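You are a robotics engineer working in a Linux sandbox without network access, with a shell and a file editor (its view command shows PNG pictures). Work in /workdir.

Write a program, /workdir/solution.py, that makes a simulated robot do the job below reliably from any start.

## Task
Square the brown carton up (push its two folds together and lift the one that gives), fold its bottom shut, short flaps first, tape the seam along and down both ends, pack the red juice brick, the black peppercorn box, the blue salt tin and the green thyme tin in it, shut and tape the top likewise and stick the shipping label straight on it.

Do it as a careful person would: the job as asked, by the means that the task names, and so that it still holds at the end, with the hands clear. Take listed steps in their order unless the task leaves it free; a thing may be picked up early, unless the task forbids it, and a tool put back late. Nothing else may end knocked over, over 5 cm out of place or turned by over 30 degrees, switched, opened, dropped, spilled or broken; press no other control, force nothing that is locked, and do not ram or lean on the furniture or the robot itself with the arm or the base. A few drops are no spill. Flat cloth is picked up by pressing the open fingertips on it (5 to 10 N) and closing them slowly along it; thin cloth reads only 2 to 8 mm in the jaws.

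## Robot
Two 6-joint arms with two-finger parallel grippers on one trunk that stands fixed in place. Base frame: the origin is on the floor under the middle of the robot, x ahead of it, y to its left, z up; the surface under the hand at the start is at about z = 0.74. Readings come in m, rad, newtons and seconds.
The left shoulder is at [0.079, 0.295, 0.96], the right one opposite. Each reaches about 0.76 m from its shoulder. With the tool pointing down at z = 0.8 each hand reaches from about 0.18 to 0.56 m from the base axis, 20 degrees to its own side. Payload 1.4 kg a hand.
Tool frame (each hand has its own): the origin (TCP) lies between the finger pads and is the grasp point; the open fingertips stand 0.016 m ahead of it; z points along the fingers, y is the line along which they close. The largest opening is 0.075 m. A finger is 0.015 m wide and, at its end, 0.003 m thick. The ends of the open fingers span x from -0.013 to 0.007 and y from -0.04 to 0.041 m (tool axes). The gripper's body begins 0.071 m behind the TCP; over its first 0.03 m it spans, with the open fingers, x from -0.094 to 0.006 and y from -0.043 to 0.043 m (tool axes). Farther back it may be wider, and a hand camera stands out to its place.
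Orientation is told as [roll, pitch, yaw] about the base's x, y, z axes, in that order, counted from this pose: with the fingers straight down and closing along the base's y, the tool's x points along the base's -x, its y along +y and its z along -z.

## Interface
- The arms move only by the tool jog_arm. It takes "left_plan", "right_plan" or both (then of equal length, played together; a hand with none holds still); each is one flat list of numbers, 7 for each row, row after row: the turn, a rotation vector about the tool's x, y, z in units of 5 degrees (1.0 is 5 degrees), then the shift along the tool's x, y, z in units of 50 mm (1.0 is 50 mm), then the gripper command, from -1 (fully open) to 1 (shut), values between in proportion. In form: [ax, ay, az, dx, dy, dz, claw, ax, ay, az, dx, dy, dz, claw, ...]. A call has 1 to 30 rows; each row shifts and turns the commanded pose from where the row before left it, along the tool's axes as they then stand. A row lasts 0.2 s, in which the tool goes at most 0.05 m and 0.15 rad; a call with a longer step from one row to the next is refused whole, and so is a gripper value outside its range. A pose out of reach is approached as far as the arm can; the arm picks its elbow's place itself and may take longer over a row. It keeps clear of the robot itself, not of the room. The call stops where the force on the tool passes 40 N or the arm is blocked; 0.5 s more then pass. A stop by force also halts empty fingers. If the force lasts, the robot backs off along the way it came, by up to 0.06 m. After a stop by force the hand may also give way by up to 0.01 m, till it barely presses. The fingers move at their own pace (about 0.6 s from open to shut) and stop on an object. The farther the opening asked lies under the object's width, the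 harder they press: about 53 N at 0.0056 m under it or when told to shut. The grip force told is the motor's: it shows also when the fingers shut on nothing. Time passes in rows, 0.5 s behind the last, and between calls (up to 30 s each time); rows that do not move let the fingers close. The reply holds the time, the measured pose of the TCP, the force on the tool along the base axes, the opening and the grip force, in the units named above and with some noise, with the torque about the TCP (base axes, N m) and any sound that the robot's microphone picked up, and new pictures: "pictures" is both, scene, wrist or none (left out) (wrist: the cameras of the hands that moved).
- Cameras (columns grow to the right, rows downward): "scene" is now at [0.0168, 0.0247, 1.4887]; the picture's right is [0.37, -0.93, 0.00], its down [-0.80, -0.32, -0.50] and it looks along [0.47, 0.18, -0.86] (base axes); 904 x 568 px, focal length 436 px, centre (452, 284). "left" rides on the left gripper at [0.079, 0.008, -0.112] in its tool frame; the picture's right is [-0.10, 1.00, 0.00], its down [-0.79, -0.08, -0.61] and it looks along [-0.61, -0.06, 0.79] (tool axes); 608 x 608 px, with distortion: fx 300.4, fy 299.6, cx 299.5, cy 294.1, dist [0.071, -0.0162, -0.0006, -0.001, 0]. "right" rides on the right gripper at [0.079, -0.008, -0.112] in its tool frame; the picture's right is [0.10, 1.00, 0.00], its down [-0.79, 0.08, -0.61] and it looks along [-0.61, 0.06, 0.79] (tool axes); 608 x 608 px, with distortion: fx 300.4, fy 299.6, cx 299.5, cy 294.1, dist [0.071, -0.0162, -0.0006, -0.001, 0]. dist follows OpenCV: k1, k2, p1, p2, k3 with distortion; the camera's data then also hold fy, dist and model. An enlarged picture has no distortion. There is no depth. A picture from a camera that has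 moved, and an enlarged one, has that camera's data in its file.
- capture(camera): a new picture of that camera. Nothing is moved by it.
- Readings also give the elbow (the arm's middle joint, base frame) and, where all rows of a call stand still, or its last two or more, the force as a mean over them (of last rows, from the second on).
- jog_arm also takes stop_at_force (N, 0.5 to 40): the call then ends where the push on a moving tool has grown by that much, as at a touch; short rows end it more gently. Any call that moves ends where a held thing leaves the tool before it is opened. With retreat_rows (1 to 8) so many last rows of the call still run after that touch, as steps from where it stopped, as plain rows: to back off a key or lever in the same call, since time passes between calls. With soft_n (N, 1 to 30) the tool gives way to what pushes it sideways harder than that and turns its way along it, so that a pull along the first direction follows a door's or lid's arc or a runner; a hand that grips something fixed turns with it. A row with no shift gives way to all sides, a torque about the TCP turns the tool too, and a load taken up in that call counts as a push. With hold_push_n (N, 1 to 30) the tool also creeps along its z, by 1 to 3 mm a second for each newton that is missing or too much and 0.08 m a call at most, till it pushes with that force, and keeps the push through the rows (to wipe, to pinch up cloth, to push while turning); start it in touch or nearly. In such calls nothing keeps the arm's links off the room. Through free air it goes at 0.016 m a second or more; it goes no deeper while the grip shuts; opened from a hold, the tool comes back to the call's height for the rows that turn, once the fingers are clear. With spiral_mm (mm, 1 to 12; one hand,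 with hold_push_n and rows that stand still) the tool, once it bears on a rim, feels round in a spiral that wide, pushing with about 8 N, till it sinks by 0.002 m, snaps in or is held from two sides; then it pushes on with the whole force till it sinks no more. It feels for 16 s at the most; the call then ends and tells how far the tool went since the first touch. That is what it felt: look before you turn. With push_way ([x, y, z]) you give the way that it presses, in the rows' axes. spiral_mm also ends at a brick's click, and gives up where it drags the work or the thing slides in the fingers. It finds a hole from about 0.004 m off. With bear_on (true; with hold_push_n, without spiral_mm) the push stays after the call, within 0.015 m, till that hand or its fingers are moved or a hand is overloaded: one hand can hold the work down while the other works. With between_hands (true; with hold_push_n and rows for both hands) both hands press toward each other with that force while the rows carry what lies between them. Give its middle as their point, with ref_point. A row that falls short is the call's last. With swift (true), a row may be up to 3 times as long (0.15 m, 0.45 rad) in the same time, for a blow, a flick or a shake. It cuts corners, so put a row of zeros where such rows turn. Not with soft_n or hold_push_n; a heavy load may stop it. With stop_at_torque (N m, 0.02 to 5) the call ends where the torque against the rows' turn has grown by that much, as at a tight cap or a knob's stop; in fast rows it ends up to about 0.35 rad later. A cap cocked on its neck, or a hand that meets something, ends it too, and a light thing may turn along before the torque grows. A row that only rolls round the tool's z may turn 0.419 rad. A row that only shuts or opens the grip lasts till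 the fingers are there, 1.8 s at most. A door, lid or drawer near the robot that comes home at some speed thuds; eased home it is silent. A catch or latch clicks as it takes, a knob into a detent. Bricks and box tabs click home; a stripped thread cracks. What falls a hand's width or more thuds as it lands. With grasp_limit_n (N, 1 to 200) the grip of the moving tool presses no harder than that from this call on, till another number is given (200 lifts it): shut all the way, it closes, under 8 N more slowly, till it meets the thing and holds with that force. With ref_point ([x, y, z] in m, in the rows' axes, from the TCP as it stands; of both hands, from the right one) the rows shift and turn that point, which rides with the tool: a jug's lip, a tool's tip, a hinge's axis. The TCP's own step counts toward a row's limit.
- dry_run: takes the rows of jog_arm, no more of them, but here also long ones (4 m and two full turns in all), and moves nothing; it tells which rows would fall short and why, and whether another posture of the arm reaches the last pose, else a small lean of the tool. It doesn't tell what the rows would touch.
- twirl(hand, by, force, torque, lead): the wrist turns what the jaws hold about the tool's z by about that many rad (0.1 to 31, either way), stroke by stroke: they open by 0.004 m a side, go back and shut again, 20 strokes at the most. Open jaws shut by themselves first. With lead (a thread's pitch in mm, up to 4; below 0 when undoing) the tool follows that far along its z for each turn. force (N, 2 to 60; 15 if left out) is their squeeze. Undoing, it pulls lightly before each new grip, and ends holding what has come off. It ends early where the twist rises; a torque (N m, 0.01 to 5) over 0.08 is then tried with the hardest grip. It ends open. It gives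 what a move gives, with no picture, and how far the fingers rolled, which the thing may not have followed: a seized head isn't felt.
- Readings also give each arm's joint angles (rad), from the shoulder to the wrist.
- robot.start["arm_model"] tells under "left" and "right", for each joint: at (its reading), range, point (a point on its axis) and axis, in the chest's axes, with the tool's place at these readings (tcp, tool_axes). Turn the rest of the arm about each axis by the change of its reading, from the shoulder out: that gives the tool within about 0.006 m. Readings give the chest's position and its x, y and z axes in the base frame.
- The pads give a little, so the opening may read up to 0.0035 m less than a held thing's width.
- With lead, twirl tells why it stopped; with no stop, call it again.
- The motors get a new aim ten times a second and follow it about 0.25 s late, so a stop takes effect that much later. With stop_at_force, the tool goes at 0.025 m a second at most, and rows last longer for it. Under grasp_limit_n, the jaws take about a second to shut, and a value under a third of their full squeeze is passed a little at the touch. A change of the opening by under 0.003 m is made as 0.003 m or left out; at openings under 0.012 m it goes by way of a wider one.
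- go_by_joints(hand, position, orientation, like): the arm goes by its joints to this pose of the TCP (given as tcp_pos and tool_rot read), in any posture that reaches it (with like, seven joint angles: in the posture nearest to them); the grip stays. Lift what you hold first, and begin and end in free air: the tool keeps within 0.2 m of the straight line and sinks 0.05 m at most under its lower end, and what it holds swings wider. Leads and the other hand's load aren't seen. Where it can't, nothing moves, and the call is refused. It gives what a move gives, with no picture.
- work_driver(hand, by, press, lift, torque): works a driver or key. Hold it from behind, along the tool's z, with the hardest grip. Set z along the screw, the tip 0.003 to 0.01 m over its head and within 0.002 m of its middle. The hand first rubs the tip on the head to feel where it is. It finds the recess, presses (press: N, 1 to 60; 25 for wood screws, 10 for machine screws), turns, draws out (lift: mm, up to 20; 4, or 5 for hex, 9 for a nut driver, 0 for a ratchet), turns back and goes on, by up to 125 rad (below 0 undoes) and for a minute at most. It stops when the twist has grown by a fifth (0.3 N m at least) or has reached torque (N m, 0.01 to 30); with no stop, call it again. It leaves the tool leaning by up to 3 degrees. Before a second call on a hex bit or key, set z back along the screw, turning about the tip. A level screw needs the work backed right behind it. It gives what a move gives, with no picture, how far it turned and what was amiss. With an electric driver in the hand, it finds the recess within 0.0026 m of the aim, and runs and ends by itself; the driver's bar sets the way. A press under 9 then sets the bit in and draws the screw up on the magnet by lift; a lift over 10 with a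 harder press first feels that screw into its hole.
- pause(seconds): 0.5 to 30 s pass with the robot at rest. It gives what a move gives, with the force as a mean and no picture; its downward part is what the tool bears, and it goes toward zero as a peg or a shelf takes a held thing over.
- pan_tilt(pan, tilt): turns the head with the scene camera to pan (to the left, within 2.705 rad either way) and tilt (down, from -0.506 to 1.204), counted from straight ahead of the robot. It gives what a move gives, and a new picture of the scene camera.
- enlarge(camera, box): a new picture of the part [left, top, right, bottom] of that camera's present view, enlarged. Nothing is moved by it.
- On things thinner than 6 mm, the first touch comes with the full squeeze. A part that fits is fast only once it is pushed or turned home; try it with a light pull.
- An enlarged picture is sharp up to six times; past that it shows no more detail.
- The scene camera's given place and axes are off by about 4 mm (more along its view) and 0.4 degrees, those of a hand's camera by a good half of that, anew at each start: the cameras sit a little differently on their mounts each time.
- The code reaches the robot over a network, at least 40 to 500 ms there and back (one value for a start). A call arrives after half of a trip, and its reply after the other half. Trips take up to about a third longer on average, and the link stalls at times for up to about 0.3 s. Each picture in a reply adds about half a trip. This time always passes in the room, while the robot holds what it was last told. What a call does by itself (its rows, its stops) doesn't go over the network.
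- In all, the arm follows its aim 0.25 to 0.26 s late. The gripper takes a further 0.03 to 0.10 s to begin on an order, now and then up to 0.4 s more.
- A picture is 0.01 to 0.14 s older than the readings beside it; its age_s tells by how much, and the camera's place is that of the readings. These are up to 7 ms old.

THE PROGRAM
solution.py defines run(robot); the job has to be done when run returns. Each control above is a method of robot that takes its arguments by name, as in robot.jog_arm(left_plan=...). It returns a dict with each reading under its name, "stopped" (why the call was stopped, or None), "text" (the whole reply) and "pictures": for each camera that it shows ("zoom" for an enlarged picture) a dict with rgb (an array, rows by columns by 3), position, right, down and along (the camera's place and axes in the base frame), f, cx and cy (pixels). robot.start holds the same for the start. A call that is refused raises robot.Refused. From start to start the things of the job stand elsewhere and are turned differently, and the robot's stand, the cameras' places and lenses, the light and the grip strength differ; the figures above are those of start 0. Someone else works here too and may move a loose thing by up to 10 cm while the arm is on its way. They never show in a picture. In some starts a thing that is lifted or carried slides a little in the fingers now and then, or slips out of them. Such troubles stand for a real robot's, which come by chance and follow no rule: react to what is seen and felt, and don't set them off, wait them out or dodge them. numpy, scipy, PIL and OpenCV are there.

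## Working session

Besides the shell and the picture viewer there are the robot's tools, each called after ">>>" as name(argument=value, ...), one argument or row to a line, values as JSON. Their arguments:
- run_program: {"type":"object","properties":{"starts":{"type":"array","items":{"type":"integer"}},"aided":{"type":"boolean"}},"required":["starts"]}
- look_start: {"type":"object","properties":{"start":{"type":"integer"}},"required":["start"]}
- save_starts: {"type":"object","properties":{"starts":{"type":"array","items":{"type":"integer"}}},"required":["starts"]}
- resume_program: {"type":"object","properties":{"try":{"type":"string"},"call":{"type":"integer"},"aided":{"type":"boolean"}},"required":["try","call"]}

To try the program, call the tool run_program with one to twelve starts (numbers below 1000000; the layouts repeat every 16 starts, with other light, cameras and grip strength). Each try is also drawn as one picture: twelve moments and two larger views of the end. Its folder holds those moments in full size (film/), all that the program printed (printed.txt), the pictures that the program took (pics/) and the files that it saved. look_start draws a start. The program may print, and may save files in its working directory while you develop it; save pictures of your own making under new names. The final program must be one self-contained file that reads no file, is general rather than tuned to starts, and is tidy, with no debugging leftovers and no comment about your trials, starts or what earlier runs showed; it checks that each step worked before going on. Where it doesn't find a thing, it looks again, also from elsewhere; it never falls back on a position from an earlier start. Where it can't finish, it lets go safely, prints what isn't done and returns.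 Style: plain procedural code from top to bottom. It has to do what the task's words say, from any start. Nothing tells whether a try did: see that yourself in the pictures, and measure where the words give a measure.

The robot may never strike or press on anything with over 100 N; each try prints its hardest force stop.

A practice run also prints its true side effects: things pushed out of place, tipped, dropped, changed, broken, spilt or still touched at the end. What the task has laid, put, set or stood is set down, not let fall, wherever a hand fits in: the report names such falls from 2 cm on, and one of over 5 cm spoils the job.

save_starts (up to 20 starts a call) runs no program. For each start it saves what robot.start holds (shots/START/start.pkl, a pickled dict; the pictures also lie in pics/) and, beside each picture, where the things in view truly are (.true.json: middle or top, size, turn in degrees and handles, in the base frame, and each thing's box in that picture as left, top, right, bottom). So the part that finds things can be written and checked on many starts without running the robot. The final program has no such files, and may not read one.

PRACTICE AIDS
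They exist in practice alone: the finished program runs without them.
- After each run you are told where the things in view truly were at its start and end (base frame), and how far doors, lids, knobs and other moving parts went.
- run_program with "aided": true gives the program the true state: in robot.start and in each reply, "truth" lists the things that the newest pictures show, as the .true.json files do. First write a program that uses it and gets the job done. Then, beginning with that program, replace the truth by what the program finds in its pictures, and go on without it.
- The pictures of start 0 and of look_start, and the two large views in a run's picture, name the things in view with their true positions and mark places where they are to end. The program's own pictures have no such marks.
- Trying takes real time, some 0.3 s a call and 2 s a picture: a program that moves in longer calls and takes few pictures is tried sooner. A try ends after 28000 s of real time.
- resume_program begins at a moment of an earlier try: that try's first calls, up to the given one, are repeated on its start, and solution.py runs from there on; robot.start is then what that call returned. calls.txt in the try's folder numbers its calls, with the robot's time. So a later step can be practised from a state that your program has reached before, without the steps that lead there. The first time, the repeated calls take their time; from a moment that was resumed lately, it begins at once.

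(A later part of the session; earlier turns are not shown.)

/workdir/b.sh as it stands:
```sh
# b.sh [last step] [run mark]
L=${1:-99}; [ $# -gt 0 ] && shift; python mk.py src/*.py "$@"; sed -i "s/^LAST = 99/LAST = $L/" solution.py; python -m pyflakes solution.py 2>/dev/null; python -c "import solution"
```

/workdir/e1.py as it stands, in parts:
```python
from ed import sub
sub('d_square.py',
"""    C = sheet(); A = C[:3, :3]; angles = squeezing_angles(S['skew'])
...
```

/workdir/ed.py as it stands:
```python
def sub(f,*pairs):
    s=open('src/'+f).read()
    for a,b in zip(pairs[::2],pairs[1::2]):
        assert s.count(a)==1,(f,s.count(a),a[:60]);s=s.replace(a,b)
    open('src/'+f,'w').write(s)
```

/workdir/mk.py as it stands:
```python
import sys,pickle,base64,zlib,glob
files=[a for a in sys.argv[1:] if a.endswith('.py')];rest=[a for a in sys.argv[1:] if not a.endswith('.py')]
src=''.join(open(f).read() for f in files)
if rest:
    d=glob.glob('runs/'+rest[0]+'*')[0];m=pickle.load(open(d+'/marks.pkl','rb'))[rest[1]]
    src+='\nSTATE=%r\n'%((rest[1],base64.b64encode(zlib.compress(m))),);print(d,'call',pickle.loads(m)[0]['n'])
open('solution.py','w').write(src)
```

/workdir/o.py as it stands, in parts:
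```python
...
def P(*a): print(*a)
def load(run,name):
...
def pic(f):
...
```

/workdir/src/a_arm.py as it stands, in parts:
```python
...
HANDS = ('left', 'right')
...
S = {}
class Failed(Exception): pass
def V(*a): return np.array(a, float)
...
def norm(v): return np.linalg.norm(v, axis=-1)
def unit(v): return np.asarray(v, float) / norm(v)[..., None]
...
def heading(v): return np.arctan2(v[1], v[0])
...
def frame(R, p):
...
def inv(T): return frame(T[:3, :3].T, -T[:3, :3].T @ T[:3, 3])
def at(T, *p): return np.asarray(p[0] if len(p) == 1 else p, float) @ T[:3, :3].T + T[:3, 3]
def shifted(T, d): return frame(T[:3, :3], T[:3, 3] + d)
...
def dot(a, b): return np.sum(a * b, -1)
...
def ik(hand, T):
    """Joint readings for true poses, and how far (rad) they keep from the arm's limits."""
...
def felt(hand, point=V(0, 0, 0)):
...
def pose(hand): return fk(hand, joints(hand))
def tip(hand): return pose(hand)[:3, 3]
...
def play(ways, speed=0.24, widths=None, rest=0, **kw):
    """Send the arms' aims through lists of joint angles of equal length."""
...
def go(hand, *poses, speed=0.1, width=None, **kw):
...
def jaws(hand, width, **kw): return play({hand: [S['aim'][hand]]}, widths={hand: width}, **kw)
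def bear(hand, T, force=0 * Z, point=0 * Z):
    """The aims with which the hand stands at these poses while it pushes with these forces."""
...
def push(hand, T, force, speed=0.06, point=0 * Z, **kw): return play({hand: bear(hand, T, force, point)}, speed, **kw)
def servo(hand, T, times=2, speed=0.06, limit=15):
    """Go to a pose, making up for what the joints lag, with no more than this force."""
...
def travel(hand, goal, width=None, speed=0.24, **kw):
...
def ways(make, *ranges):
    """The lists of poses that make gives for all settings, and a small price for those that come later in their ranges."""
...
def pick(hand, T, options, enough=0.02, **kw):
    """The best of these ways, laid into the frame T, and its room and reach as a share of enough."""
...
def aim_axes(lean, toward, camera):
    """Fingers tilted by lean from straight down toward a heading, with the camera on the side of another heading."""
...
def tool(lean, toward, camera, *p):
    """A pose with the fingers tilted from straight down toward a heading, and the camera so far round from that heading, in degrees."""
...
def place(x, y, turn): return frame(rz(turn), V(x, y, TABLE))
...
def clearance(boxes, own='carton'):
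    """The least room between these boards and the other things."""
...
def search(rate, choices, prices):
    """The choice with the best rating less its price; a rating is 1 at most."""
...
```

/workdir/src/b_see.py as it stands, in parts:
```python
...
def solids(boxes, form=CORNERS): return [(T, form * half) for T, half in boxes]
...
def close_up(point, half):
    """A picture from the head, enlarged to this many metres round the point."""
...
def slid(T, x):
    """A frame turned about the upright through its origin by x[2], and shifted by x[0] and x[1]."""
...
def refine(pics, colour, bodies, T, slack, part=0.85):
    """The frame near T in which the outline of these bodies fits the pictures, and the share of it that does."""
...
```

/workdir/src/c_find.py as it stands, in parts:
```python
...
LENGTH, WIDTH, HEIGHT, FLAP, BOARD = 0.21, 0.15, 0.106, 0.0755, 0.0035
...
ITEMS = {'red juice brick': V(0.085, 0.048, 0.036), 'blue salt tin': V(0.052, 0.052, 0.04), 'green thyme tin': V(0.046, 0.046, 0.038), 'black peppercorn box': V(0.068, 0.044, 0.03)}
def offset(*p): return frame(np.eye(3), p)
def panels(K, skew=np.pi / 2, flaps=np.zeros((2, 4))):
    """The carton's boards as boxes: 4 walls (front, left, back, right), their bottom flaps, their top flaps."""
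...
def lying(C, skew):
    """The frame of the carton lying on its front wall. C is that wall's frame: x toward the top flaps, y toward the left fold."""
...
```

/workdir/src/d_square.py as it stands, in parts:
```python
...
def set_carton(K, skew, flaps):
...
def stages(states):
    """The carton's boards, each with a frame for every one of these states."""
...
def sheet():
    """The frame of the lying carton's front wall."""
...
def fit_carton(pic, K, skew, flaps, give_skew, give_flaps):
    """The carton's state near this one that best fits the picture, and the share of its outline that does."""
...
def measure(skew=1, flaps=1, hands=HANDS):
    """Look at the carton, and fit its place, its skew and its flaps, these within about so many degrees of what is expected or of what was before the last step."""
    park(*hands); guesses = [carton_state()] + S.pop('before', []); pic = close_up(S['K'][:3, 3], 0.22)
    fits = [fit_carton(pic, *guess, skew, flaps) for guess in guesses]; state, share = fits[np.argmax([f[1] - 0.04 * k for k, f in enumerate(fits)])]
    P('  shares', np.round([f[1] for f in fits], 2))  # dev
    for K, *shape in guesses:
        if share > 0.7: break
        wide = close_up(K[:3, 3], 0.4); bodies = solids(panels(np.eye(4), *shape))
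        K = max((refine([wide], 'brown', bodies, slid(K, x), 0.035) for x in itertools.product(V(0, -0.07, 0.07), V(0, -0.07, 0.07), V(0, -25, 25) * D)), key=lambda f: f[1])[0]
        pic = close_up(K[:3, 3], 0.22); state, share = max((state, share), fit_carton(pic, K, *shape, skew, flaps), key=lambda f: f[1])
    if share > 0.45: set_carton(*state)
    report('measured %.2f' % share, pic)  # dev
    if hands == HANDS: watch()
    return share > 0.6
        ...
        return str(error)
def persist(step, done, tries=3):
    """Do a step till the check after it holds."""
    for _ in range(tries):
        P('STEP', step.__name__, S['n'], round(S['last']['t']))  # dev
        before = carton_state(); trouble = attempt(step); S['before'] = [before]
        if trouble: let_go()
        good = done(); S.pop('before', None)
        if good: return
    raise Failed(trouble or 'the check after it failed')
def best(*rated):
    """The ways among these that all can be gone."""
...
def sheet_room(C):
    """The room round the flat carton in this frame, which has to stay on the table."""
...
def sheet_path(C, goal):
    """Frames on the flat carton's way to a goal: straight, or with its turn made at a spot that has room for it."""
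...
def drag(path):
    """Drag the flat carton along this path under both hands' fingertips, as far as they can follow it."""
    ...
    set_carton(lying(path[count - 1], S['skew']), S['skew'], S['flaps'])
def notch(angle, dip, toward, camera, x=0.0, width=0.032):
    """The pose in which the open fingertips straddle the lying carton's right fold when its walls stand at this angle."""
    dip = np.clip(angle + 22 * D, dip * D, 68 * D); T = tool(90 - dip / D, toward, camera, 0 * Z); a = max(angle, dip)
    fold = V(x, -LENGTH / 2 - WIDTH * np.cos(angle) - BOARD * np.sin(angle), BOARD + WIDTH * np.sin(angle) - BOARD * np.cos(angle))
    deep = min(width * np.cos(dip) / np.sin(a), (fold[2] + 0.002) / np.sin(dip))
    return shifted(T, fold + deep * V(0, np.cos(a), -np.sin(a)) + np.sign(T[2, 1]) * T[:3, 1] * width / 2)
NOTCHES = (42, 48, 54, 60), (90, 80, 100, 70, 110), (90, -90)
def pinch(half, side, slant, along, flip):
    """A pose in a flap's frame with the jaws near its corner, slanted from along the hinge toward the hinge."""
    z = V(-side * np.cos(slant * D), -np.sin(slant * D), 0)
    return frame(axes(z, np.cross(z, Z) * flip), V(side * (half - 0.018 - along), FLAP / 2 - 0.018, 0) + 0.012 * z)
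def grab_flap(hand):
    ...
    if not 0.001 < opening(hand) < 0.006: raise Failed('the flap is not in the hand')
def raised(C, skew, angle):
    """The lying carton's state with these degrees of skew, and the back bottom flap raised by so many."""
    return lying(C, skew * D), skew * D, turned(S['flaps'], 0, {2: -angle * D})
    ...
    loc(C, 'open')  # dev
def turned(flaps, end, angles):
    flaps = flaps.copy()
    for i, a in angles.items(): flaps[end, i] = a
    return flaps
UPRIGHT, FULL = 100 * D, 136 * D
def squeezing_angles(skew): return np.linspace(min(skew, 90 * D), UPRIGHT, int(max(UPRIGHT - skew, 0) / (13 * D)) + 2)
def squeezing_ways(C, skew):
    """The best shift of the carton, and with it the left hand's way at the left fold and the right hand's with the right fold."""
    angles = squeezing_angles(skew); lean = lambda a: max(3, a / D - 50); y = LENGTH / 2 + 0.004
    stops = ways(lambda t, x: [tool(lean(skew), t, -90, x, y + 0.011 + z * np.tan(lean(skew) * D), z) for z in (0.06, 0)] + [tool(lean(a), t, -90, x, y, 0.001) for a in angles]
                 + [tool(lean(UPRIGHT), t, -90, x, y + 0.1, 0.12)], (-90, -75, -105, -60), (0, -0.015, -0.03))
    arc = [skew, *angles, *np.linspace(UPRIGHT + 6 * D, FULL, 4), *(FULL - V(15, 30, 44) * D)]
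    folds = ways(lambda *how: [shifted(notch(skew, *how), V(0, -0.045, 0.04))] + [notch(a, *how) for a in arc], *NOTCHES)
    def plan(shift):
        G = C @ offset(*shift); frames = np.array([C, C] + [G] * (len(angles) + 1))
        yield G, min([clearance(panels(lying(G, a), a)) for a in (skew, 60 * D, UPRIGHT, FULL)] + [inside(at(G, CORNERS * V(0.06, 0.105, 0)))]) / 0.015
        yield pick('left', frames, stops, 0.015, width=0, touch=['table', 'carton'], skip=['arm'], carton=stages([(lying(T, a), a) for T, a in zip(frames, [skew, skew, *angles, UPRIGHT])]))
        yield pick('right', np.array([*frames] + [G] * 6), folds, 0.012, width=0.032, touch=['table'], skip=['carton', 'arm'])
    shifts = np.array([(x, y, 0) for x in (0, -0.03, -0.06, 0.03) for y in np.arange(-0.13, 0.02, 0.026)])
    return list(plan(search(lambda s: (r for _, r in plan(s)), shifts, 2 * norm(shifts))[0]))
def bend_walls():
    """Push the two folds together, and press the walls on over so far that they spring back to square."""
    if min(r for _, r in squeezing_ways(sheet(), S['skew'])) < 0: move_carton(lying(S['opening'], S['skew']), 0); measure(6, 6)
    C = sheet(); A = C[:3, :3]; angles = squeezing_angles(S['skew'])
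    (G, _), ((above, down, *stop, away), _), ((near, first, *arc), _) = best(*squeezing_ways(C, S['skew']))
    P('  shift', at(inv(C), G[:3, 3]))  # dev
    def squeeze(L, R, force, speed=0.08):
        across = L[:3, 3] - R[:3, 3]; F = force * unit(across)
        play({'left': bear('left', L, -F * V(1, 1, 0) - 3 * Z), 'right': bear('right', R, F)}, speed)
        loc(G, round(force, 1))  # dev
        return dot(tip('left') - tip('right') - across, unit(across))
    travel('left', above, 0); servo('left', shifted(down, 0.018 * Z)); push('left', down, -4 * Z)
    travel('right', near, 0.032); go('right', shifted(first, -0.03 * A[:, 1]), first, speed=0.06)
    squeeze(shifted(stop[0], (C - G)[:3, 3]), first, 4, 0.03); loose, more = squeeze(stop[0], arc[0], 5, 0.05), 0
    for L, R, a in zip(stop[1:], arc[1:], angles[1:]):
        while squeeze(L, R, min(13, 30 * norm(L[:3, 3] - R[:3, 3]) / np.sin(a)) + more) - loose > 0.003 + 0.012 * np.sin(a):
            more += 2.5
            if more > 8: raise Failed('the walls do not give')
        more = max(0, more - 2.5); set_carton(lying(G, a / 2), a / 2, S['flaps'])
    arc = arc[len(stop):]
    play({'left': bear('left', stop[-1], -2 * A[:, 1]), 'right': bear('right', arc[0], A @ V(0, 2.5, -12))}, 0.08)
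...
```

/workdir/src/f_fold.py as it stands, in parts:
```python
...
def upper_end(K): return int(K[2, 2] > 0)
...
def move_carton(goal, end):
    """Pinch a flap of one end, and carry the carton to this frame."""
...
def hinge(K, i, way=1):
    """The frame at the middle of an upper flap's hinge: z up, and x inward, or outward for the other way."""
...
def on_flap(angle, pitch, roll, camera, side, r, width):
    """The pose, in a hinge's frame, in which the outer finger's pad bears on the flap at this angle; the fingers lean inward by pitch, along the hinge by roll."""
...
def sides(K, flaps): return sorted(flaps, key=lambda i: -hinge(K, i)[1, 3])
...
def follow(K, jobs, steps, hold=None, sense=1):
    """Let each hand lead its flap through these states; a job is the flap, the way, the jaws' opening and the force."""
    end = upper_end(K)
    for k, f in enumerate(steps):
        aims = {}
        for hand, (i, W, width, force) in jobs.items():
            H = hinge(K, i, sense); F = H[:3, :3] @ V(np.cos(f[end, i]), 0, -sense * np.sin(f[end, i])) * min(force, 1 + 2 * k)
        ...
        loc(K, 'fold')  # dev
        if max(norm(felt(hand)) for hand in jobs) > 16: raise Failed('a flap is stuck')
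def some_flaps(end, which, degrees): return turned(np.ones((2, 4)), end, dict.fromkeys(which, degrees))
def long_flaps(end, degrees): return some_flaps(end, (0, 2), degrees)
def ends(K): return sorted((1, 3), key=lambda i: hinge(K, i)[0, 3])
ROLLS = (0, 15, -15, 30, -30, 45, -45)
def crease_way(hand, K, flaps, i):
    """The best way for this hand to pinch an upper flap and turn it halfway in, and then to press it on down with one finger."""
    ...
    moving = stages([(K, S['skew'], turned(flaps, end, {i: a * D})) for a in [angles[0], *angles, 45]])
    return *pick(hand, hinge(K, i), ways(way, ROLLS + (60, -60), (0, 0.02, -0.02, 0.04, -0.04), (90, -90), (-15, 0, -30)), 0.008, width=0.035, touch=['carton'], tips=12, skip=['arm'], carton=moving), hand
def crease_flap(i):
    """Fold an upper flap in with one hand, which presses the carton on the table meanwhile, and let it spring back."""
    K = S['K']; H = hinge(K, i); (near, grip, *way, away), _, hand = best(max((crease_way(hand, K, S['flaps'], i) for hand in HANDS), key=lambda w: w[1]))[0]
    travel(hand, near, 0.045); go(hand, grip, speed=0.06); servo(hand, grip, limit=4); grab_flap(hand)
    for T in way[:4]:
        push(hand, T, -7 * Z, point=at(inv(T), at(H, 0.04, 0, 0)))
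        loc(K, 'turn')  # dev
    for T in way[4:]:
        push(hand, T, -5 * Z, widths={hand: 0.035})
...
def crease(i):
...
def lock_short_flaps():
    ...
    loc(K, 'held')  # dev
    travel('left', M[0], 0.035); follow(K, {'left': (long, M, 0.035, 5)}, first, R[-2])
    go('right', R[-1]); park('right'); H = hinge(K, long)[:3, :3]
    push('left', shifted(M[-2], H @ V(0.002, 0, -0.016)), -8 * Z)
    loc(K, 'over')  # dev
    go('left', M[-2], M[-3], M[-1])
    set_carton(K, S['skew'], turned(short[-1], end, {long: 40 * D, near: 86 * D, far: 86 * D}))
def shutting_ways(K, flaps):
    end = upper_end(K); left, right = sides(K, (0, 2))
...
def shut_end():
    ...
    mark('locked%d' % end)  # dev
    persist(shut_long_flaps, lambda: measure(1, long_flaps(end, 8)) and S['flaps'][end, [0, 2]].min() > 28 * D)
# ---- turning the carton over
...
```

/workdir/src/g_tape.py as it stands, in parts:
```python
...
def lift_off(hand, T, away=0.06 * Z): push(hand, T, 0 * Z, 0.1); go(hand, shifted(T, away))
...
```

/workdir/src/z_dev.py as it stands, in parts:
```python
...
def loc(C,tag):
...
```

```bash
cd /workdir && cp -r src old/src_088 && python - <<'E'
s=open('src/d_square.py').read()
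a=s.index('def notch('); b=s.index('def pinch(')
s=s[:a]+s[b:]
a=s.index('def raised(')
s=s[:a]+'''def turned(flaps, end, angles):
    flaps = flaps.copy()
    for i, a in angles.items(): flaps[end, i] = a
    return flaps
def raised(C, skew, angle=88):
    """The lying carton's state with these degrees of skew, and the back bottom flap raised by so many."""
    return lying(C, skew * D), skew * D, turned(S['flaps'], 0, {2: -angle * D})
def back_flap(*state): return panels(*raised(*state))[6][0]
def flap_edge(angle): return V(0.003 - HEIGHT / 2 - FLAP * np.cos(angle * D), -0.2, 0.006 + FLAP * np.sin(angle * D))
def from_below(R, p): return frame(R, p + np.sign(R[2, 1]) * R[:, 1] * 0.02)
def opening_ways(C):
    """The right hand's way under the back flap and over with it, and the left hand's onto the back wall, onto the front flap, and to the left fold."""
    flaps = [back_flap(np.eye(4), *state) for state in ((2, 42), (2, 65), (2,), (30,), (60,), (85,), (105,), (122,), (138,), (88, 45))]
    def way(flip, toward, slant, lean):
        R = aim_axes(lean * D, toward * D, (toward + 90 * flip) * D); grip = pinch(0, -1, slant, 0.032, flip) @ offset(0, 0, -0.005)
        return [from_below(R, p) for p in (V(-0.145, -0.2, 0.04), V(-0.145, -0.2, 0), flap_edge(42))] + [F @ grip for F in flaps] + [flaps[-1] @ grip @ offset(0, 0, -0.045)]
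    W, rating = pick('right', C, ways(way, (1, -1), (0, 12, 24, 36, -12), (90, 78, 102, 66, 114, 126), (48, 54, 42)), 0.015, width=0.04, touch=['table'], skip=['arm', 'carton']); Q = ik('right', W)[0]
    yield W, rating
    presses = ways(lambda y, lean, toward, camera: [tool(lean, toward, camera, -0.015, y, z) for z in (0.05, 0.011)], (-0.1, -0.085, -0.07), (12, 20, 26), (-60, -30, -90), (180, 135, -135, 90, -90))
    yield pick('left', C, presses, 0.02, width=0.04, touch=['table'], skip=['carton'], other=Q[:4])
    pins = ways(lambda x, y, lean, toward, camera: [tool(lean, toward, camera, x, y, 0.004) @ offset(0, 0, -back) for back in (0.09, 0, 0, 0, 0, 0, 0, 0.09)], (-0.098, -0.108), (-0.07, -0.064), (48, 54, 42), (0, -12, -24, 12), (90, -90))
    yield pick('left', C, pins, 0.008, width=0, touch=['table', 'carton'], other=Q[5:10], carton=stages([raised(C, skew) for skew in (2, 2, 15, 30, 45, 75, 102, 58)]))
    stops = ways(lambda lean, toward, camera, x: [tool(lean, toward, camera, x, 0.114 + y, z) for y, z in ((0.03, 0.07), (0, 0), (0.05, 0.08))], (45, 50, 40), (-90, -75, -60, -45), (-90, -120, 180), (-0.03, 0, -0.06))
    yield pick('left', C, stops, 0.008, width=0, touch=['table', 'carton'], other=Q[7:10], carton=stages([raised(C, skew) for skew in (58, 102, 102)]))
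def opening_rating(C):
    yield min([sheet_room(C)] + [clearance(panels(*raised(C, skew))) for skew in (90, 138)]) / 0.015
    yield from (r for _, r in opening_ways(C))
def opening_spot():
    """The best frame for the flat carton to be opened in, and its rating."""
    C = sheet(); spots = [C] + [place(*p) for p in itertools.product(np.arange(0.42, 0.57, 0.02), np.arange(-0.13, 0.13, 0.025), np.arange(-32, 33, 8) * D)]
    return search(opening_rating, spots, [0] + [0.3 + norm((T - C)[:3, 3]) + 0.1 * norm(T[:3, 0] - C[:3, 0]) for T in spots[1:]])
def place_sheet():
    """Bring the lying carton to where both hands can work on it."""
    goal, rating = opening_spot()
    P('  opening spot', np.round(goal[:2, 3], 3), round(heading(goal[:3, 0]) / D), round(rating, 2))  # dev
    for moves in range(4):
        if min(opening_rating(sheet())) > min(rating, 0.8) - 0.3 - 0.2 * moves: return
        if S['raised']: move_carton(lying(goal, S['skew']), 0)
        else: drag(sheet_path(sheet(), goal)[0])
        measure()
def raise_flap(C, above, low, grip, up, down):
    """Hold the flat carton down, lift the back flap by its edge, and pinch it; gives the frame in which the carton then lies."""
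    travel('left', up, 0.04); servo('left', shifted(down, 0.012 * Z)); push('left', down, -14 * Z); anchor = tip('left')
    def slip(): return (tip('left') - anchor) * V(1, 1, 0)
    def spot(*p): return from_below(low[:3, :3], at(C, *p) + slip())
    travel('right', above, 0.04); servo('right', shifted(low, 0.015 * Z)); go('right', shifted(low, -0.004 * Z), speed=0.05)
    go('right', spot(-0.135, -0.2, -0.001), spot(-0.118, -0.2, -0.001), speed=0.025); push('right', pose('right'), 3 * C[:3, 0])
    error = (C[:3, :3].T @ (tip('right') - spot(flap_edge(0))[:3, 3]) + V(0.003, 0, 0.003)) * V(1, 0, 1)
    loc(C, 'edge'); P('  error', np.round(error, 4))  # dev
    for angle in (8, 18, 30, 42, 30):
        servo('right', spot(flap_edge(angle) + error), limit=10)
        loc(C, 'flap')  # dev
    moved = slip() + C[:3, 0] * error[0]; servo('right', shifted(grip, moved), limit=6); grab_flap('right')
    C = shifted(C, moved); set_carton(*raised(C, 2, 42)); lift_off('left', shifted(down, slip()))
    return C
def lead(C, grip, skew, force, way):
    """Take the pinched back wall to this skew with this force, and with more of it along this way while it lags."""
    T = back_flap(C, skew) @ grip; A = C[:3, :3]
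    for more in (0, 2, 4, 6, 8):
        push('right', T, A @ (force + more * way), 0.08)
        loc(C, 'lead %d %d' % (skew, more))  # dev
        if dot(T[:3, 3] - tip('right'), A @ along_arc(skew)) < 0.01: return
    raise Failed('the walls do not give')
def along_arc(skew): return V(0, np.sin(skew * D), np.cos(skew * D))
def lift_wall(C, grip, skew, near, pin):
    """Pin the front flap on the table, and lift the back wall, so that the walls part; gives the frame in which the carton then lies."""
    travel('left', near, 0); go('left', shifted(pin, 0.012 * Z)); servo('left', shifted(pin, 0.008 * Z), limit=5); push('left', pin, -16 * Z); anchor = tip('left')
    loc(C, 'pinned')  # dev
    for angle in [a for a in (15, 30, 45, 60, 75, 90, 102) if a > skew]:
        play({'left': bear('left', pin, -16 * Z - 4 * np.sin(angle * D) * C[:3, 1]), 'right': bear('right', back_flap(C, angle - 8) @ grip, 4 * C[:3, :3] @ along_arc(angle))}, 0.08)
        lead(shifted(C, (tip('left') - anchor) * V(1, 1, 0)), grip, angle, 5 * along_arc(angle), along_arc(angle))
    moved = (tip('left') - anchor) * V(1, 1, 0); C = shifted(C, moved); pin = shifted(pin, moved)
    play({'left': bear('left', [pin] * 3, -14 * Z), 'right': bear('right', [back_flap(C, angle) @ grip for angle in (88, 73, 58)])}, 0.08); set_carton(*raised(C, 58))
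    loc(C, 'back')  # dev
    push('left', pin, 0 * Z); go('left', shifted(pin, 0.01 * Z), shifted(near, moved))
    return C
def push_folds(C, grip, above, stop, away):
    """Push the upper fold toward the lower one, against the left hand, and press it on over so far that the walls spring back to square."""
    A = C[:3, :3]; travel('left', above, 0); servo('left', shifted(stop, 0.015 * Z)); push('left', stop, A @ V(0, -1, -5)); C = shifted(C, 0.006 * A[:, 1])
    for angle, force in ((72, 4), (88, 6), (102, 8)):
        way = unit(0.085 * Y - (back_flap(np.eye(4), angle) @ grip)[:3, 3] * V(0, 1, 1)); push('left', stop, A @ V(0, -0.5 * force, -5)); lead(C, grip, angle, force * way, way)
    play({'left': bear('left', stop, -A[:, 1]), 'right': bear('right', back_flap(C, 106) @ grip, A @ V(0, 2.2, -12))}, 0.08); go('left', shifted(stop, A @ V(0, 0.015, 0.015)), away)
    for angle in (116, 127, S['over']): lead(C, grip, angle, V(0, 1, -9), -Z)
    play({'right': bear('right', [back_flap(C, angle) @ grip for angle in (122, 105, 88)], np.outer((-5, -3, -2), Z))}, 0.08)
    push('right', [back_flap(C, 86, angle) @ grip for angle in (66, 45)], -2 * Z); jaws('right', 0.03); go('right', back_flap(C, 86, 45) @ grip @ offset(0, 0, -0.045))
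    set_carton(*raised(C, 86, 45))
def open_carton():
    """Pinch the back flap and turn it upright; lift the back wall by it, and push the two folds together."""
    place_sheet(); C = start = sheet(); skew = S['skew'] / D; W, presses, pins, stops = [way for way, _ in best(*opening_ways(C))]; grip = inv(back_flap(C, 2, 42)) @ W[3]
    if S['raised']:
        T = back_flap(C, skew, 42) @ grip; travel('right', T @ offset(0, 0, -0.045), 0.055); go('right', T, speed=0.06); servo('right', T, limit=4); grab_flap('right')
    else: C = raise_flap(C, *W[:2], W[3], *presses); travel('left', shifted(pins[0], 0.1 * C[:3, 1] + 0.05 * Z), 0)
    loc(C, 'pinched')  # dev
    for angle in (58, 74, 88):
        T = back_flap(C, skew, angle) @ grip; push('right', T, -6 * Z, point=at(inv(T), at(C, 0, -0.2 + WIDTH * (1 - np.cos(skew * D)), 0)))
        loc(C, 'turn')  # dev
    S['raised'] = True; C = shifted(C, (tip('right') - T[:3, 3]) * V(1, 1, 0)); set_carton(*raised(C, skew))
    if skew < 50: C = lift_wall(C, grip, skew, *(C @ inv(start) @ pins[:2]))
    push_folds(C, grip, *(C @ inv(start) @ stops))
def squared():
    """Whether the carton is square; if it is nearly so, the walls are to be bent farther."""
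    guesses = [raised(sheet(), skew, 45 * S['raised']) for skew in (86, 55, 25, 2)]; set_carton(*min(guesses, key=lambda guess: abs(guess[1] - S['skew']))); S['before'] = guesses
    seen = measure(10, some_flaps(0, [2], 10)); short = 88 - S['skew'] / D
    if short < 20: S['over'] = min(S['over'] + short, 150)
    return seen and -14 < short < 8
def some_flaps(end, which, degrees): return turned(np.ones((2, 4)), end, dict.fromkeys(which, degrees))
def square_up():
    S['raised'], S['over'] = False, 138; measure(); persist(open_carton, squared, 4)
'''
open('src/d_square.py','w').write(s)
from ed import sub
sub('f_fold.py',"def some_flaps(end, which, degrees): return turned(np.ones((2, 4)), end, dict.fromkeys(which, degrees))\n","",
"""def shutting_ways(K, flaps):""","""def breaking_way(hand, K, flaps, i):
    \"\"\"The best way for this hand to pinch a long flap and turn it far enough in to break its crease.\"\"\"
    end = upper_end(K); angles = np.linspace(min(flaps[end, i] / D, 25), 44, 5)
    def way(roll, side, camera):
        T = [on_flap(a * D, -a, roll, camera, side, 0.056, 0) for a in (*angles, 24)]
        return [T[0] @ offset(0, 0, -0.045)] + T + [T[-1] @ offset(0, 0, -0.05)]
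    moving = stages([(K, S['skew'], turned(flaps, end, {i: a * D})) for a in (angles[0], *angles, 24, 24)])
    return *pick(hand, hinge(K, i), ways(way, ROLLS + (60, -60), (0, 0.04, -0.04, 0.07, -0.07), (90, -90)), 0.01, width=0.015, touch=['carton'], tips=12, skip=['arm'], carton=moving), hand
def turn_flap(hand, H, near, grip, way, lever):
    \"\"\"Pinch a flap and turn it in about its hinge H, pressing the carton on the table meanwhile.\"\"\"
    travel(hand, near, 0.04); go(hand, grip, speed=0.06); servo(hand, grip, limit=4); grab_flap(hand)
    for T in way:
        push(hand, T, -7 * Z, point=at(inv(T), at(H, lever, 0, 0)))
        loc(S['K'], 'turn')  # dev
def break_crease():
    K = S['K']; right = sides(K, (0, 2))[1]; (near, grip, *way, back, away), _, hand = best(max((breaking_way(hand, K, S['flaps'], right) for hand in HANDS), key=lambda w: w[1]))[0]
    turn_flap(hand, hinge(K, right), near, grip, way, 0.06); push(hand, back, -2 * Z); jaws(hand, 0.02); go(hand, away)
    set_carton(K, S['skew'], turned(S['flaps'], upper_end(K), {right: 22 * D}))
def shutting_ways(K, flaps):""",
"""    K = S['K']; H = hinge(K, i); (near, grip, *way, away), _, hand = best(max((crease_way(hand, K, S['flaps'], i) for hand in HANDS), key=lambda w: w[1]))[0]
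    travel(hand, near, 0.045); go(hand, grip, speed=0.06); servo(hand, grip, limit=4); grab_flap(hand)
    for T in way[:4]:
        push(hand, T, -7 * Z, point=at(inv(T), at(H, 0.04, 0, 0)))
        loc(K, 'turn')  # dev
""","""    K = S['K']; (near, grip, *way, away), _, hand = best(max((crease_way(hand, K, S['flaps'], i) for hand in HANDS), key=lambda w: w[1]))[0]
    turn_flap(hand, hinge(K, i), near, grip, way[:4], 0.04)
""",
"(-15, 0, -30)), 0.008,","(-15, 0, -30)), 0.012,",
"follow(K, {'left': (long, M, 0.035, 5)}, first, R[-2])","follow(K, {'left': (long, M, 0.035, 4)}, first[:-1], R[-2])",
"    push('left', shifted(M[-2], H @ V(0.002, 0, -0.016)), -8 * Z)\n","    push('left', [M[-2], shifted(M[-2], H @ V(0.002, 0, -0.016))], -7 * Z)\n",
"        if max(norm(felt(hand)) for hand in jobs) > 16: raise Failed('a flap is stuck')","        if any(norm(felt(hand)) > 16 or dot(W[k + 1][:3, 3] - tip(hand), -Z) > 0.025 for hand, (i, W, *_) in jobs.items()): raise Failed('a flap is stuck')",
"    persist(shut_long_flaps,","    persist(break_crease, lambda: measure(1, long_flaps(end, 5)))\n    persist(shut_long_flaps,")
sub('d_square.py',"""        good = done(); S.pop('before', None)
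        if good: return""","""        good = done(); S.pop('before', None)
        if good and not (trouble and strict): return""","def persist(step, done, tries=3):","def persist(step, done, tries=3, strict=False):",
"""    for K, *shape in guesses:
        if share > 0.7: break
        wide = close_up(K[:3, 3], 0.4); bodies = solids(panels(np.eye(4), *shape))
        K = max((refine([wide], 'brown', bodies, slid(K, x), 0.035) for x in itertools.product(V(0, -0.07, 0.07), V(0, -0.07, 0.07), V(0, -25, 25) * D)), key=lambda f: f[1])[0]
        pic = close_up(K[:3, 3], 0.22); state, share = max((state, share), fit_carton(pic, K, *shape, skew, flaps), key=lambda f: f[1])
""","""    wide = close_up(S['K'][:3, 3], 0.4) if share < 0.7 else None
    for K, *shape in guesses * (share < 0.7):
        bodies = solids(panels(np.eye(4), *shape))
        K = max((refine([wide], 'brown', bodies, slid(K, x), 0.035) for x in itertools.product(V(0, -0.07, 0.07), V(0, -0.07, 0.07), V(0, -25, 25) * D)), key=lambda f: f[1])[0]
        pic = close_up(K[:3, 3], 0.22); state, share = max((state, share), fit_carton(pic, K, *shape, skew, flaps), key=lambda f: f[1])
""")
sub('f_fold.py',"persist(break_crease, lambda: measure(1, long_flaps(end, 5)))","persist(break_crease, lambda: measure(1, long_flaps(end, 5)), strict=True)",
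"S['flaps'][end, [0, 2]].min() > 28 * D)","S['flaps'][end, [0, 2]].min() > 28 * D, strict=True)")
E
cat > t7.py <<'E'
from o import *
run=sys.argv[1]
load(run,'s2'); S['quiet']=True
print('carton',np.round(sheet()[:2,3],3),round(heading(sheet()[:3,0])/D),np.round(list(opening_rating(sheet())),1))
t=time.time(); C,r=opening_spot(); print('spot',np.round(C[:2,3],3),round(heading(C[:3,0])/D),round(r,2),round(time.time()-t,1))
S['quiet']=False; list(opening_rating(C)); S['quiet']=True
if len(sys.argv)>2:
  for n in [n for n in S['things'] if n in ITEMS or n in ('gun','label','leaflet')]: del S['things'][n]
  for h in (-24,-8,8,24):
    for x in (0.42,0.46,0.5,0.54):
        print(h,x,*[' '.join('%4.1f'%max(r,-9) for _,r in opening_ways(place(x,y,h*D)))+' |' for y in (-0.1,-0.03,0.04,0.11)])
E
python t7.py 088_start22 1; for s in 16 23 26; do python t7.py 088_start$s; done
```

```text
carton [0.505 0.1  ] 0 [ -0.9 -68.5   1.    1.    1. ]
spot [0.52  0.045] -24 0.57 8.0
  chose right [-1, 0, 126, 48] 0.0085 {'reach': ((0.09), 11, [0.7, 1.0, 0.6, 0.9, 0.3, -0.4]), 'plate': ((0.013), 0), 'gun': ((0.014), 3)}
  chose left [-0.1, 20, -60, 180] 0.02 {}
  chose left [-0.108, -0.07, 48, 0, 90] 0.008 {}
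  chose left [45, -45, -90, -0.06] 0.008 {}
-24 0.42 -2.6  1.0 -0.8  1.0 | -2.6  1.0 -0.8  1.0 | -2.7  1.0 -0.4  1.0 | -3.2  1.0 -0.4  1.0 |
-24 0.46 -1.9  0.7  1.0  1.0 | -1.9  1.0  1.0  1.0 | -1.9  1.0  1.0  1.0 | -2.1  1.0  1.0  1.0 |
-24 0.5  0.3  0.2  1.0  1.0 |  0.3  1.0  1.0  1.0 |  0.0  1.0  1.0  1.0 | -9.0  1.0  1.0  1.0 |
-24 0.54  0.7 -0.2  1.0  1.0 |  0.8  1.0  1.0  1.0 | -9.0  1.0  1.0  1.0 | -9.0  1.0  1.0  1.0 |
-8 0.42 -9.0  1.0 -2.4  1.0 | -2.0  1.0 -1.1  1.0 | -2.0  1.0 -1.1  1.0 | -2.6  1.0 -0.9  1.0 |
-8 0.46  0.3  0.7  1.0  1.0 |  0.5  1.0  1.0  1.0 |  0.6  1.0  1.0  1.0 | -0.1  1.0  1.0  1.0 |
-8 0.5  0.6  0.2  1.0  1.0 |  0.7  1.0  1.0  1.0 |  1.0  1.0  1.0  1.0 | -9.0  1.0  1.0  1.0 |
-8 0.54  1.0 -9.0  1.0  1.0 |  1.0  0.4  1.0  1.0 | -9.0  1.0  1.0  1.0 | -9.0  1.0  1.0  1.0 |
8 0.42  1.0  1.0 -0.3  1.0 |  0.5  1.0  0.1  1.0 |  0.5  1.0  0.1  1.0 |  0.7  1.0  0.1  1.0 |
8 0.46  1.0  1.0  1.0  1.0 |  1.0  1.0  1.0  1.0 |  1.0  1.0  1.0  1.0 |  0.4  1.0  1.0  1.0 |
8 0.5  1.0  0.2  1.0  1.0 |  1.0  1.0  1.0  1.0 |  1.0  1.0  1.0  1.0 | -9.0  1.0  1.0  1.0 |
8 0.54  0.9 -9.0  1.0  1.0 |  1.0  1.0  1.0  1.0 |  0.2  1.0  1.0  1.0 | -9.0  1.0  1.0  1.0 |
24 0.42  1.0  1.0 -9.0  1.0 |  1.0  1.0  1.0  1.0 |  1.0  1.0  1.0  1.0 |  1.0  1.0  1.0  1.0 |
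24 0.46  1.0  0.9 -9.0  1.0 |  1.0  1.0  1.0  1.0 |  1.0  1.0  1.0  1.0 |  1.0  1.0  1.0  1.0 |
24 0.5  1.0 -9.0 -9.0  1.0 |  0.4  1.0  1.0  1.0 | -9.0  1.0  1.0  1.0 | -9.0  1.0  1.0  1.0 |
24 0.54  0.4 -9.0 -9.0  1.0 | -9.0  0.4  1.0  1.0 | -9.0  1.0  1.0  1.0 | -9.0  1.0  1.0  1.0 |
carton [ 0.45  -0.025] -34 [-0.1 -1.9  1.   1.  -0.7]
spot [ 0.46 -0.08] 16 1 7.7
  chose right [-1, 0, 90, 42] 0.015 {}
  chose left [-0.07, 26, -60, -90] 0.02 {}
  chose left [-0.098, -0.064, 42, -24, 90] 0.008 {}
  chose left [40, -90, -90, -0.03] 0.008 {}
carton [ 0.391 -0.006] 3 [-0.1 -2.2  1.  -2.6  1. ]
spot [ 0.42  -0.005] 32 0.09 3.5
  chose right [-1, 0, 90, 48] 0.0148 {'reach': ((0.15), 9, [0.8, 0.6, 1.2, 1.4, -0.0, -1.4])}
  chose left [-0.1, 26, -60, 180] 0.02 {}
  chose left [-0.098, -0.064, 42, -24, 90] 0.008 {}
  chose left [50, -45, -120, 0] 0.008 {}
carton [0.354 0.001] 0 [-0.9 -3.2  1.  -5.5  0.2]
spot [ 0.44  -0.105] 16 0.9 7.6
  chose right [-1, 0, 90, 42] 0.0135 {'reach': ((0.13), 1, [-0.2, 0.4, 2.9, -0.9, 0.3, -1.9])}
  chose left [-0.07, 26, -60, -90] 0.02 {}
  chose left [-0.098, -0.064, 42, -24, 90] 0.008 {}
  chose left [45, -90, -90, -0.03] 0.008 {}
```

```bash
cd /workdir && ls shots | tr '\n' ' '; ls shots/0 shots/0/pics; cat src/e_gun.py; python - <<'E'
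import json,glob
for s in range(16):
    T={}
    for f in glob.glob('shots/%d/**/*.true.json'%s,recursive=True):
        d=json.load(open(f)); d=d if isinstance(d,list) else d.get('things',d)
        for t in d: T[t['name']]=t
    print(s,*['%s(%.2f,%.2f)'%(n.split()[0][:4]+n.split()[-1][:1],*T[n].get('centre',T[n].get('top',[0,0]))[:2]) for n in ('brown carton','red juice brick','black peppercorn box','blue salt tin','green thyme tin','red tape gun','shipping label') if n in T])
E
```

```text
0 1 10 11 12 13 14 15 2 3 4 5 6 7 8 9 shots/0:
pics
start.pkl

shots/0/pics:
000_left.json
000_left.png
000_left.true.json
000_right.json
000_right.png
000_right.true.json
000_scene.json
000_scene.png
000_scene.true.json
# ---- taking things, and the tape gun; its frame has x from the handle toward the roller, and z up where it lies
ROLLER, WEIGHT = V(0.1415, -0.0505, 0), V(0.02, -0.005, 0)
GUN_BALLS = np.array([(*(V(0.0345, 0.0075) + 0.027 * level(a * D)[:2]), 0, 0.035) for a in range(0, 360, 60)] + [(*ROLLER[:2], z, 0.013) for z in (-0.018, 0, 0.018)]
                     + [(0.128, -0.028, z, 0.007) for z in (-0.02, 0, 0.02)] + [(0.1, -0.025, -0.022, 0.012)] + [(x, -0.017, 0, 0.018) for x in (-0.14, -0.11, -0.08, -0.05)])
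def take(hand, name, grip, width, size, force):
    """Bring the open hand over a thing, make sure with its camera that the thing is there, and grip it where it is so thick."""
    travel(hand, shifted(S['at'][name] @ grip, 0.08 * Z), width)
    if not check(name, [look(hand)], 0.012, 0.35): raise Failed('the %s is not where it was' % name)
    T = S['at'][name] @ grip; servo(hand, shifted(T, 0.04 * Z)); go(hand, T, speed=0.06); servo(hand, T, limit=5)
    if tip(hand)[2] - T[2, 3] > 0.006: raise Failed('the hand does not get down on the %s' % name)
    jaws(hand, 0, grasp_limit_n=force)
    if abs(opening(hand) - size) > 0.007: raise Failed('the %s is not in the hand' % name)
    S['taken'][hand] = name, S['at'].pop(name), T; del S['things'][name]
    return T
def release(hand, width):
    S['load'][hand] = S['held'][hand] = S['taken'][hand] = None; jaws(hand, width, grasp_limit_n=200)
def put_back(hand):
    """Set what the hand holds down where it was taken; if it has slipped out, it will have to be searched for."""
    name, G, T = S['taken'][hand]; width = opening(hand)
    if width > 0.008: travel(hand, shifted(T, 0.08 * Z), speed=0.15); go(hand, shifted(T, 0.015 * Z)); servo(hand, shifted(T, 0.004 * Z), limit=5); S['load'][hand] = None; go(hand, T, speed=0.05)
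    release(hand, min(width + 0.024, 0.075)); set_thing(name, G)
    if width > 0.008: go(hand, shifted(T, 0.08 * Z))
# The hand's poses in the gun's frame; in the first, which is for taping, the camera is on the roller's side.
GRIPS = [tool(lean, 0, camera, x, -0.017, 0) @ offset(0, 0, 0.018) for lean, camera, x in ((15, 0, -0.05), (15, 180, -0.06), (0, 180, -0.068), (28, 180, -0.055))]
def gun_reach(grip, *frames):
    options = ways(lambda: [shifted(grip, z * Z) for z in (0.08, 0)])
    return min(pick('right', G, options, 0.015, width=0.045, touch=['table'], skip=['gun', 'arm'])[1] for G in frames)
def take_gun(grip):
    S['grip'] = grip; T = take('right', 'gun', grip, 0.055, 0.021, 200)
    carry('right', inv(grip), GUN_BALLS); S['load']['right'] = 3.8 * Z, at(inv(grip), WEIGHT)
    go('right', shifted(T, 0.08 * Z))
    gun('lifted')  # dev
def move_gun(G):
    """Lay the gun into this frame."""
    def carry_gun():
        take_gun(search(lambda grip: [gun_reach(grip, S['at']['gun'], G)], GRIPS, np.arange(4) * 0.02)[0])
        S['taken']['right'] = 'gun', G, G @ S['grip']; put_back('right')
    def there():
        park(); locate('gun')
        return norm((S['at']['gun'] - G)[:3, 3]) < 0.02 and norm((S['at']['gun'] - G)[:3, 0]) < 0.15
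    persist(carry_gun, there)
def gun_spot():
    """A place for the gun that leaves room for the work, and from which it can be taken for taping."""
    home = S['at']['gun']; del S['things']['gun']; goal, rating = opening_spot()
    def rate(G):
        set_thing('gun', G); yield clearance(S['things']['gun'], 'gun') / 0.015
        yield gun_reach(GRIPS[0], G)
        yield max(gun_reach(grip, home, G) for grip in GRIPS)
        yield from (r / max(rating, 0.3) for r in opening_rating(goal))
        yield sheet_path(sheet(), goal)[1]
    points = spread_over(S['at']['table'] @ offset(0, -0.15, 0.029), V(0.305, 0.28), 0.025)
    spots = [frame(rz(turn + heading(p - BASE['right'])), p) @ offset(*-WEIGHT) for p in points if norm(p - BASE['right']) < 0.6 for turn in V(65, 80, 95, 110, -65, -80, -95, -110) * D]
    G, rating = search(rate, spots, [0.5 - norm(at(T, GUN_BALLS[:, :3]) - V(0.45, -0.1, TABLE)).min() for T in spots]); set_thing('gun', home)
    P('  gun spot', np.round(G[:2, 3], 3), round(heading(G[:3, 0]) / D), round(rating, 2), 'opening', np.round(goal[:2, 3], 3), round(heading(goal[:3, 0]) / D))  # dev
    return G
def gun(tag):  # dev
    g=truth().get('red tape gun');G=pose('right')@inv(S['grip']);E=inv(G)
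    P('   gun',tag,'off',(np.round(at(E,g['centre'])*1e3),round(g['yaw']-heading(G[:3,0])/D),g['tilt']) if g else None,'F',np.round(felt('right',at(inv(S['grip']),ROLLER)),1),'o',opening('right'))
0 browc(0.45,-0.03) redb(0.37,0.17) blacb(0.49,0.37) bluet(0.38,0.34) greet(0.45,0.18) shipl(0.59,0.21)
1 browc(0.41,0.04) redb(0.35,0.39) blacb(0.45,0.23) bluet(0.54,0.40) greet(0.34,0.26) shipl(0.56,0.25)
2 browc(0.37,-0.24) redb(0.42,-0.03) blacb(0.58,-0.09) bluet(0.50,-0.12) greet(0.65,-0.04) shipl(0.63,-0.22)
3 browc(0.39,-0.03) redb(0.42,0.22) blacb(0.31,0.23) bluet(0.49,0.33) greet(0.34,0.32) redg(0.46,-0.28) shipl(0.54,0.19)
4 browc(0.46,0.06) redb(0.34,0.39) blacb(0.41,0.31) bluet(0.52,0.23) greet(0.54,0.37) shipl(0.62,0.23)
5 browc(0.35,0.00) redb(0.27,0.16) blacb(0.41,0.28) bluet(0.41,0.14) greet(0.26,0.37) shipl(0.50,0.20)
6 browc(0.51,0.10) redb(0.40,0.27) blacb(0.41,0.37) bluet(0.59,0.44) greet(0.49,0.39) shipl(0.65,0.30)
7 browc(0.39,-0.01) redb(0.31,0.32) blacb(0.52,0.30) bluet(0.32,0.20) greet(0.19,0.18) shipl(0.55,0.15)
8 browc(0.25,-0.18) redb(0.41,-0.09) blacb(0.42,0.15) bluet(0.53,-0.02) greet(0.37,-0.00) shipl(0.49,-0.14)
9 browc(0.25,-0.18) redb(0.53,0.06) blacb(0.28,0.01) bluet(0.41,0.17) greet(0.43,-0.23) shipl(0.49,-0.14)
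10 browc(0.35,0.00) redb(0.31,0.17) blacb(0.47,0.32) bluet(0.26,0.27) greet(0.36,0.31) shipl(0.50,0.20)
11 browc(0.41,0.05) redb(0.50,0.36) blacb(0.27,0.38) bluet(0.41,0.21) greet(0.33,0.24) shipl(0.55,0.25)
12 redb(0.30,0.22) blacb(0.30,0.35) bluet(0.45,0.22) greet(0.40,0.38) redg(0.43,-0.30) shipl(0.53,0.36)
13 browc(0.39,-0.04) redb(0.34,0.26) blacb(0.45,0.25) bluet(0.38,0.17) greet(0.44,0.33) shipl(0.55,0.20)
14 browc(0.51,0.00) redb(0.38,0.32) blacb(0.57,0.32) bluet(0.45,0.17) greet(0.56,0.22) shipl(0.65,0.18)
15 browc(0.52,0.04) redb(0.35,0.28) blacb(0.46,0.31) bluet(0.43,0.21) greet(0.44,0.40) redg(0.48,-0.29) shipl(0.58,0.31)
```

```bash
cd /workdir && sh b.sh 4
```

```text
(no output)
```

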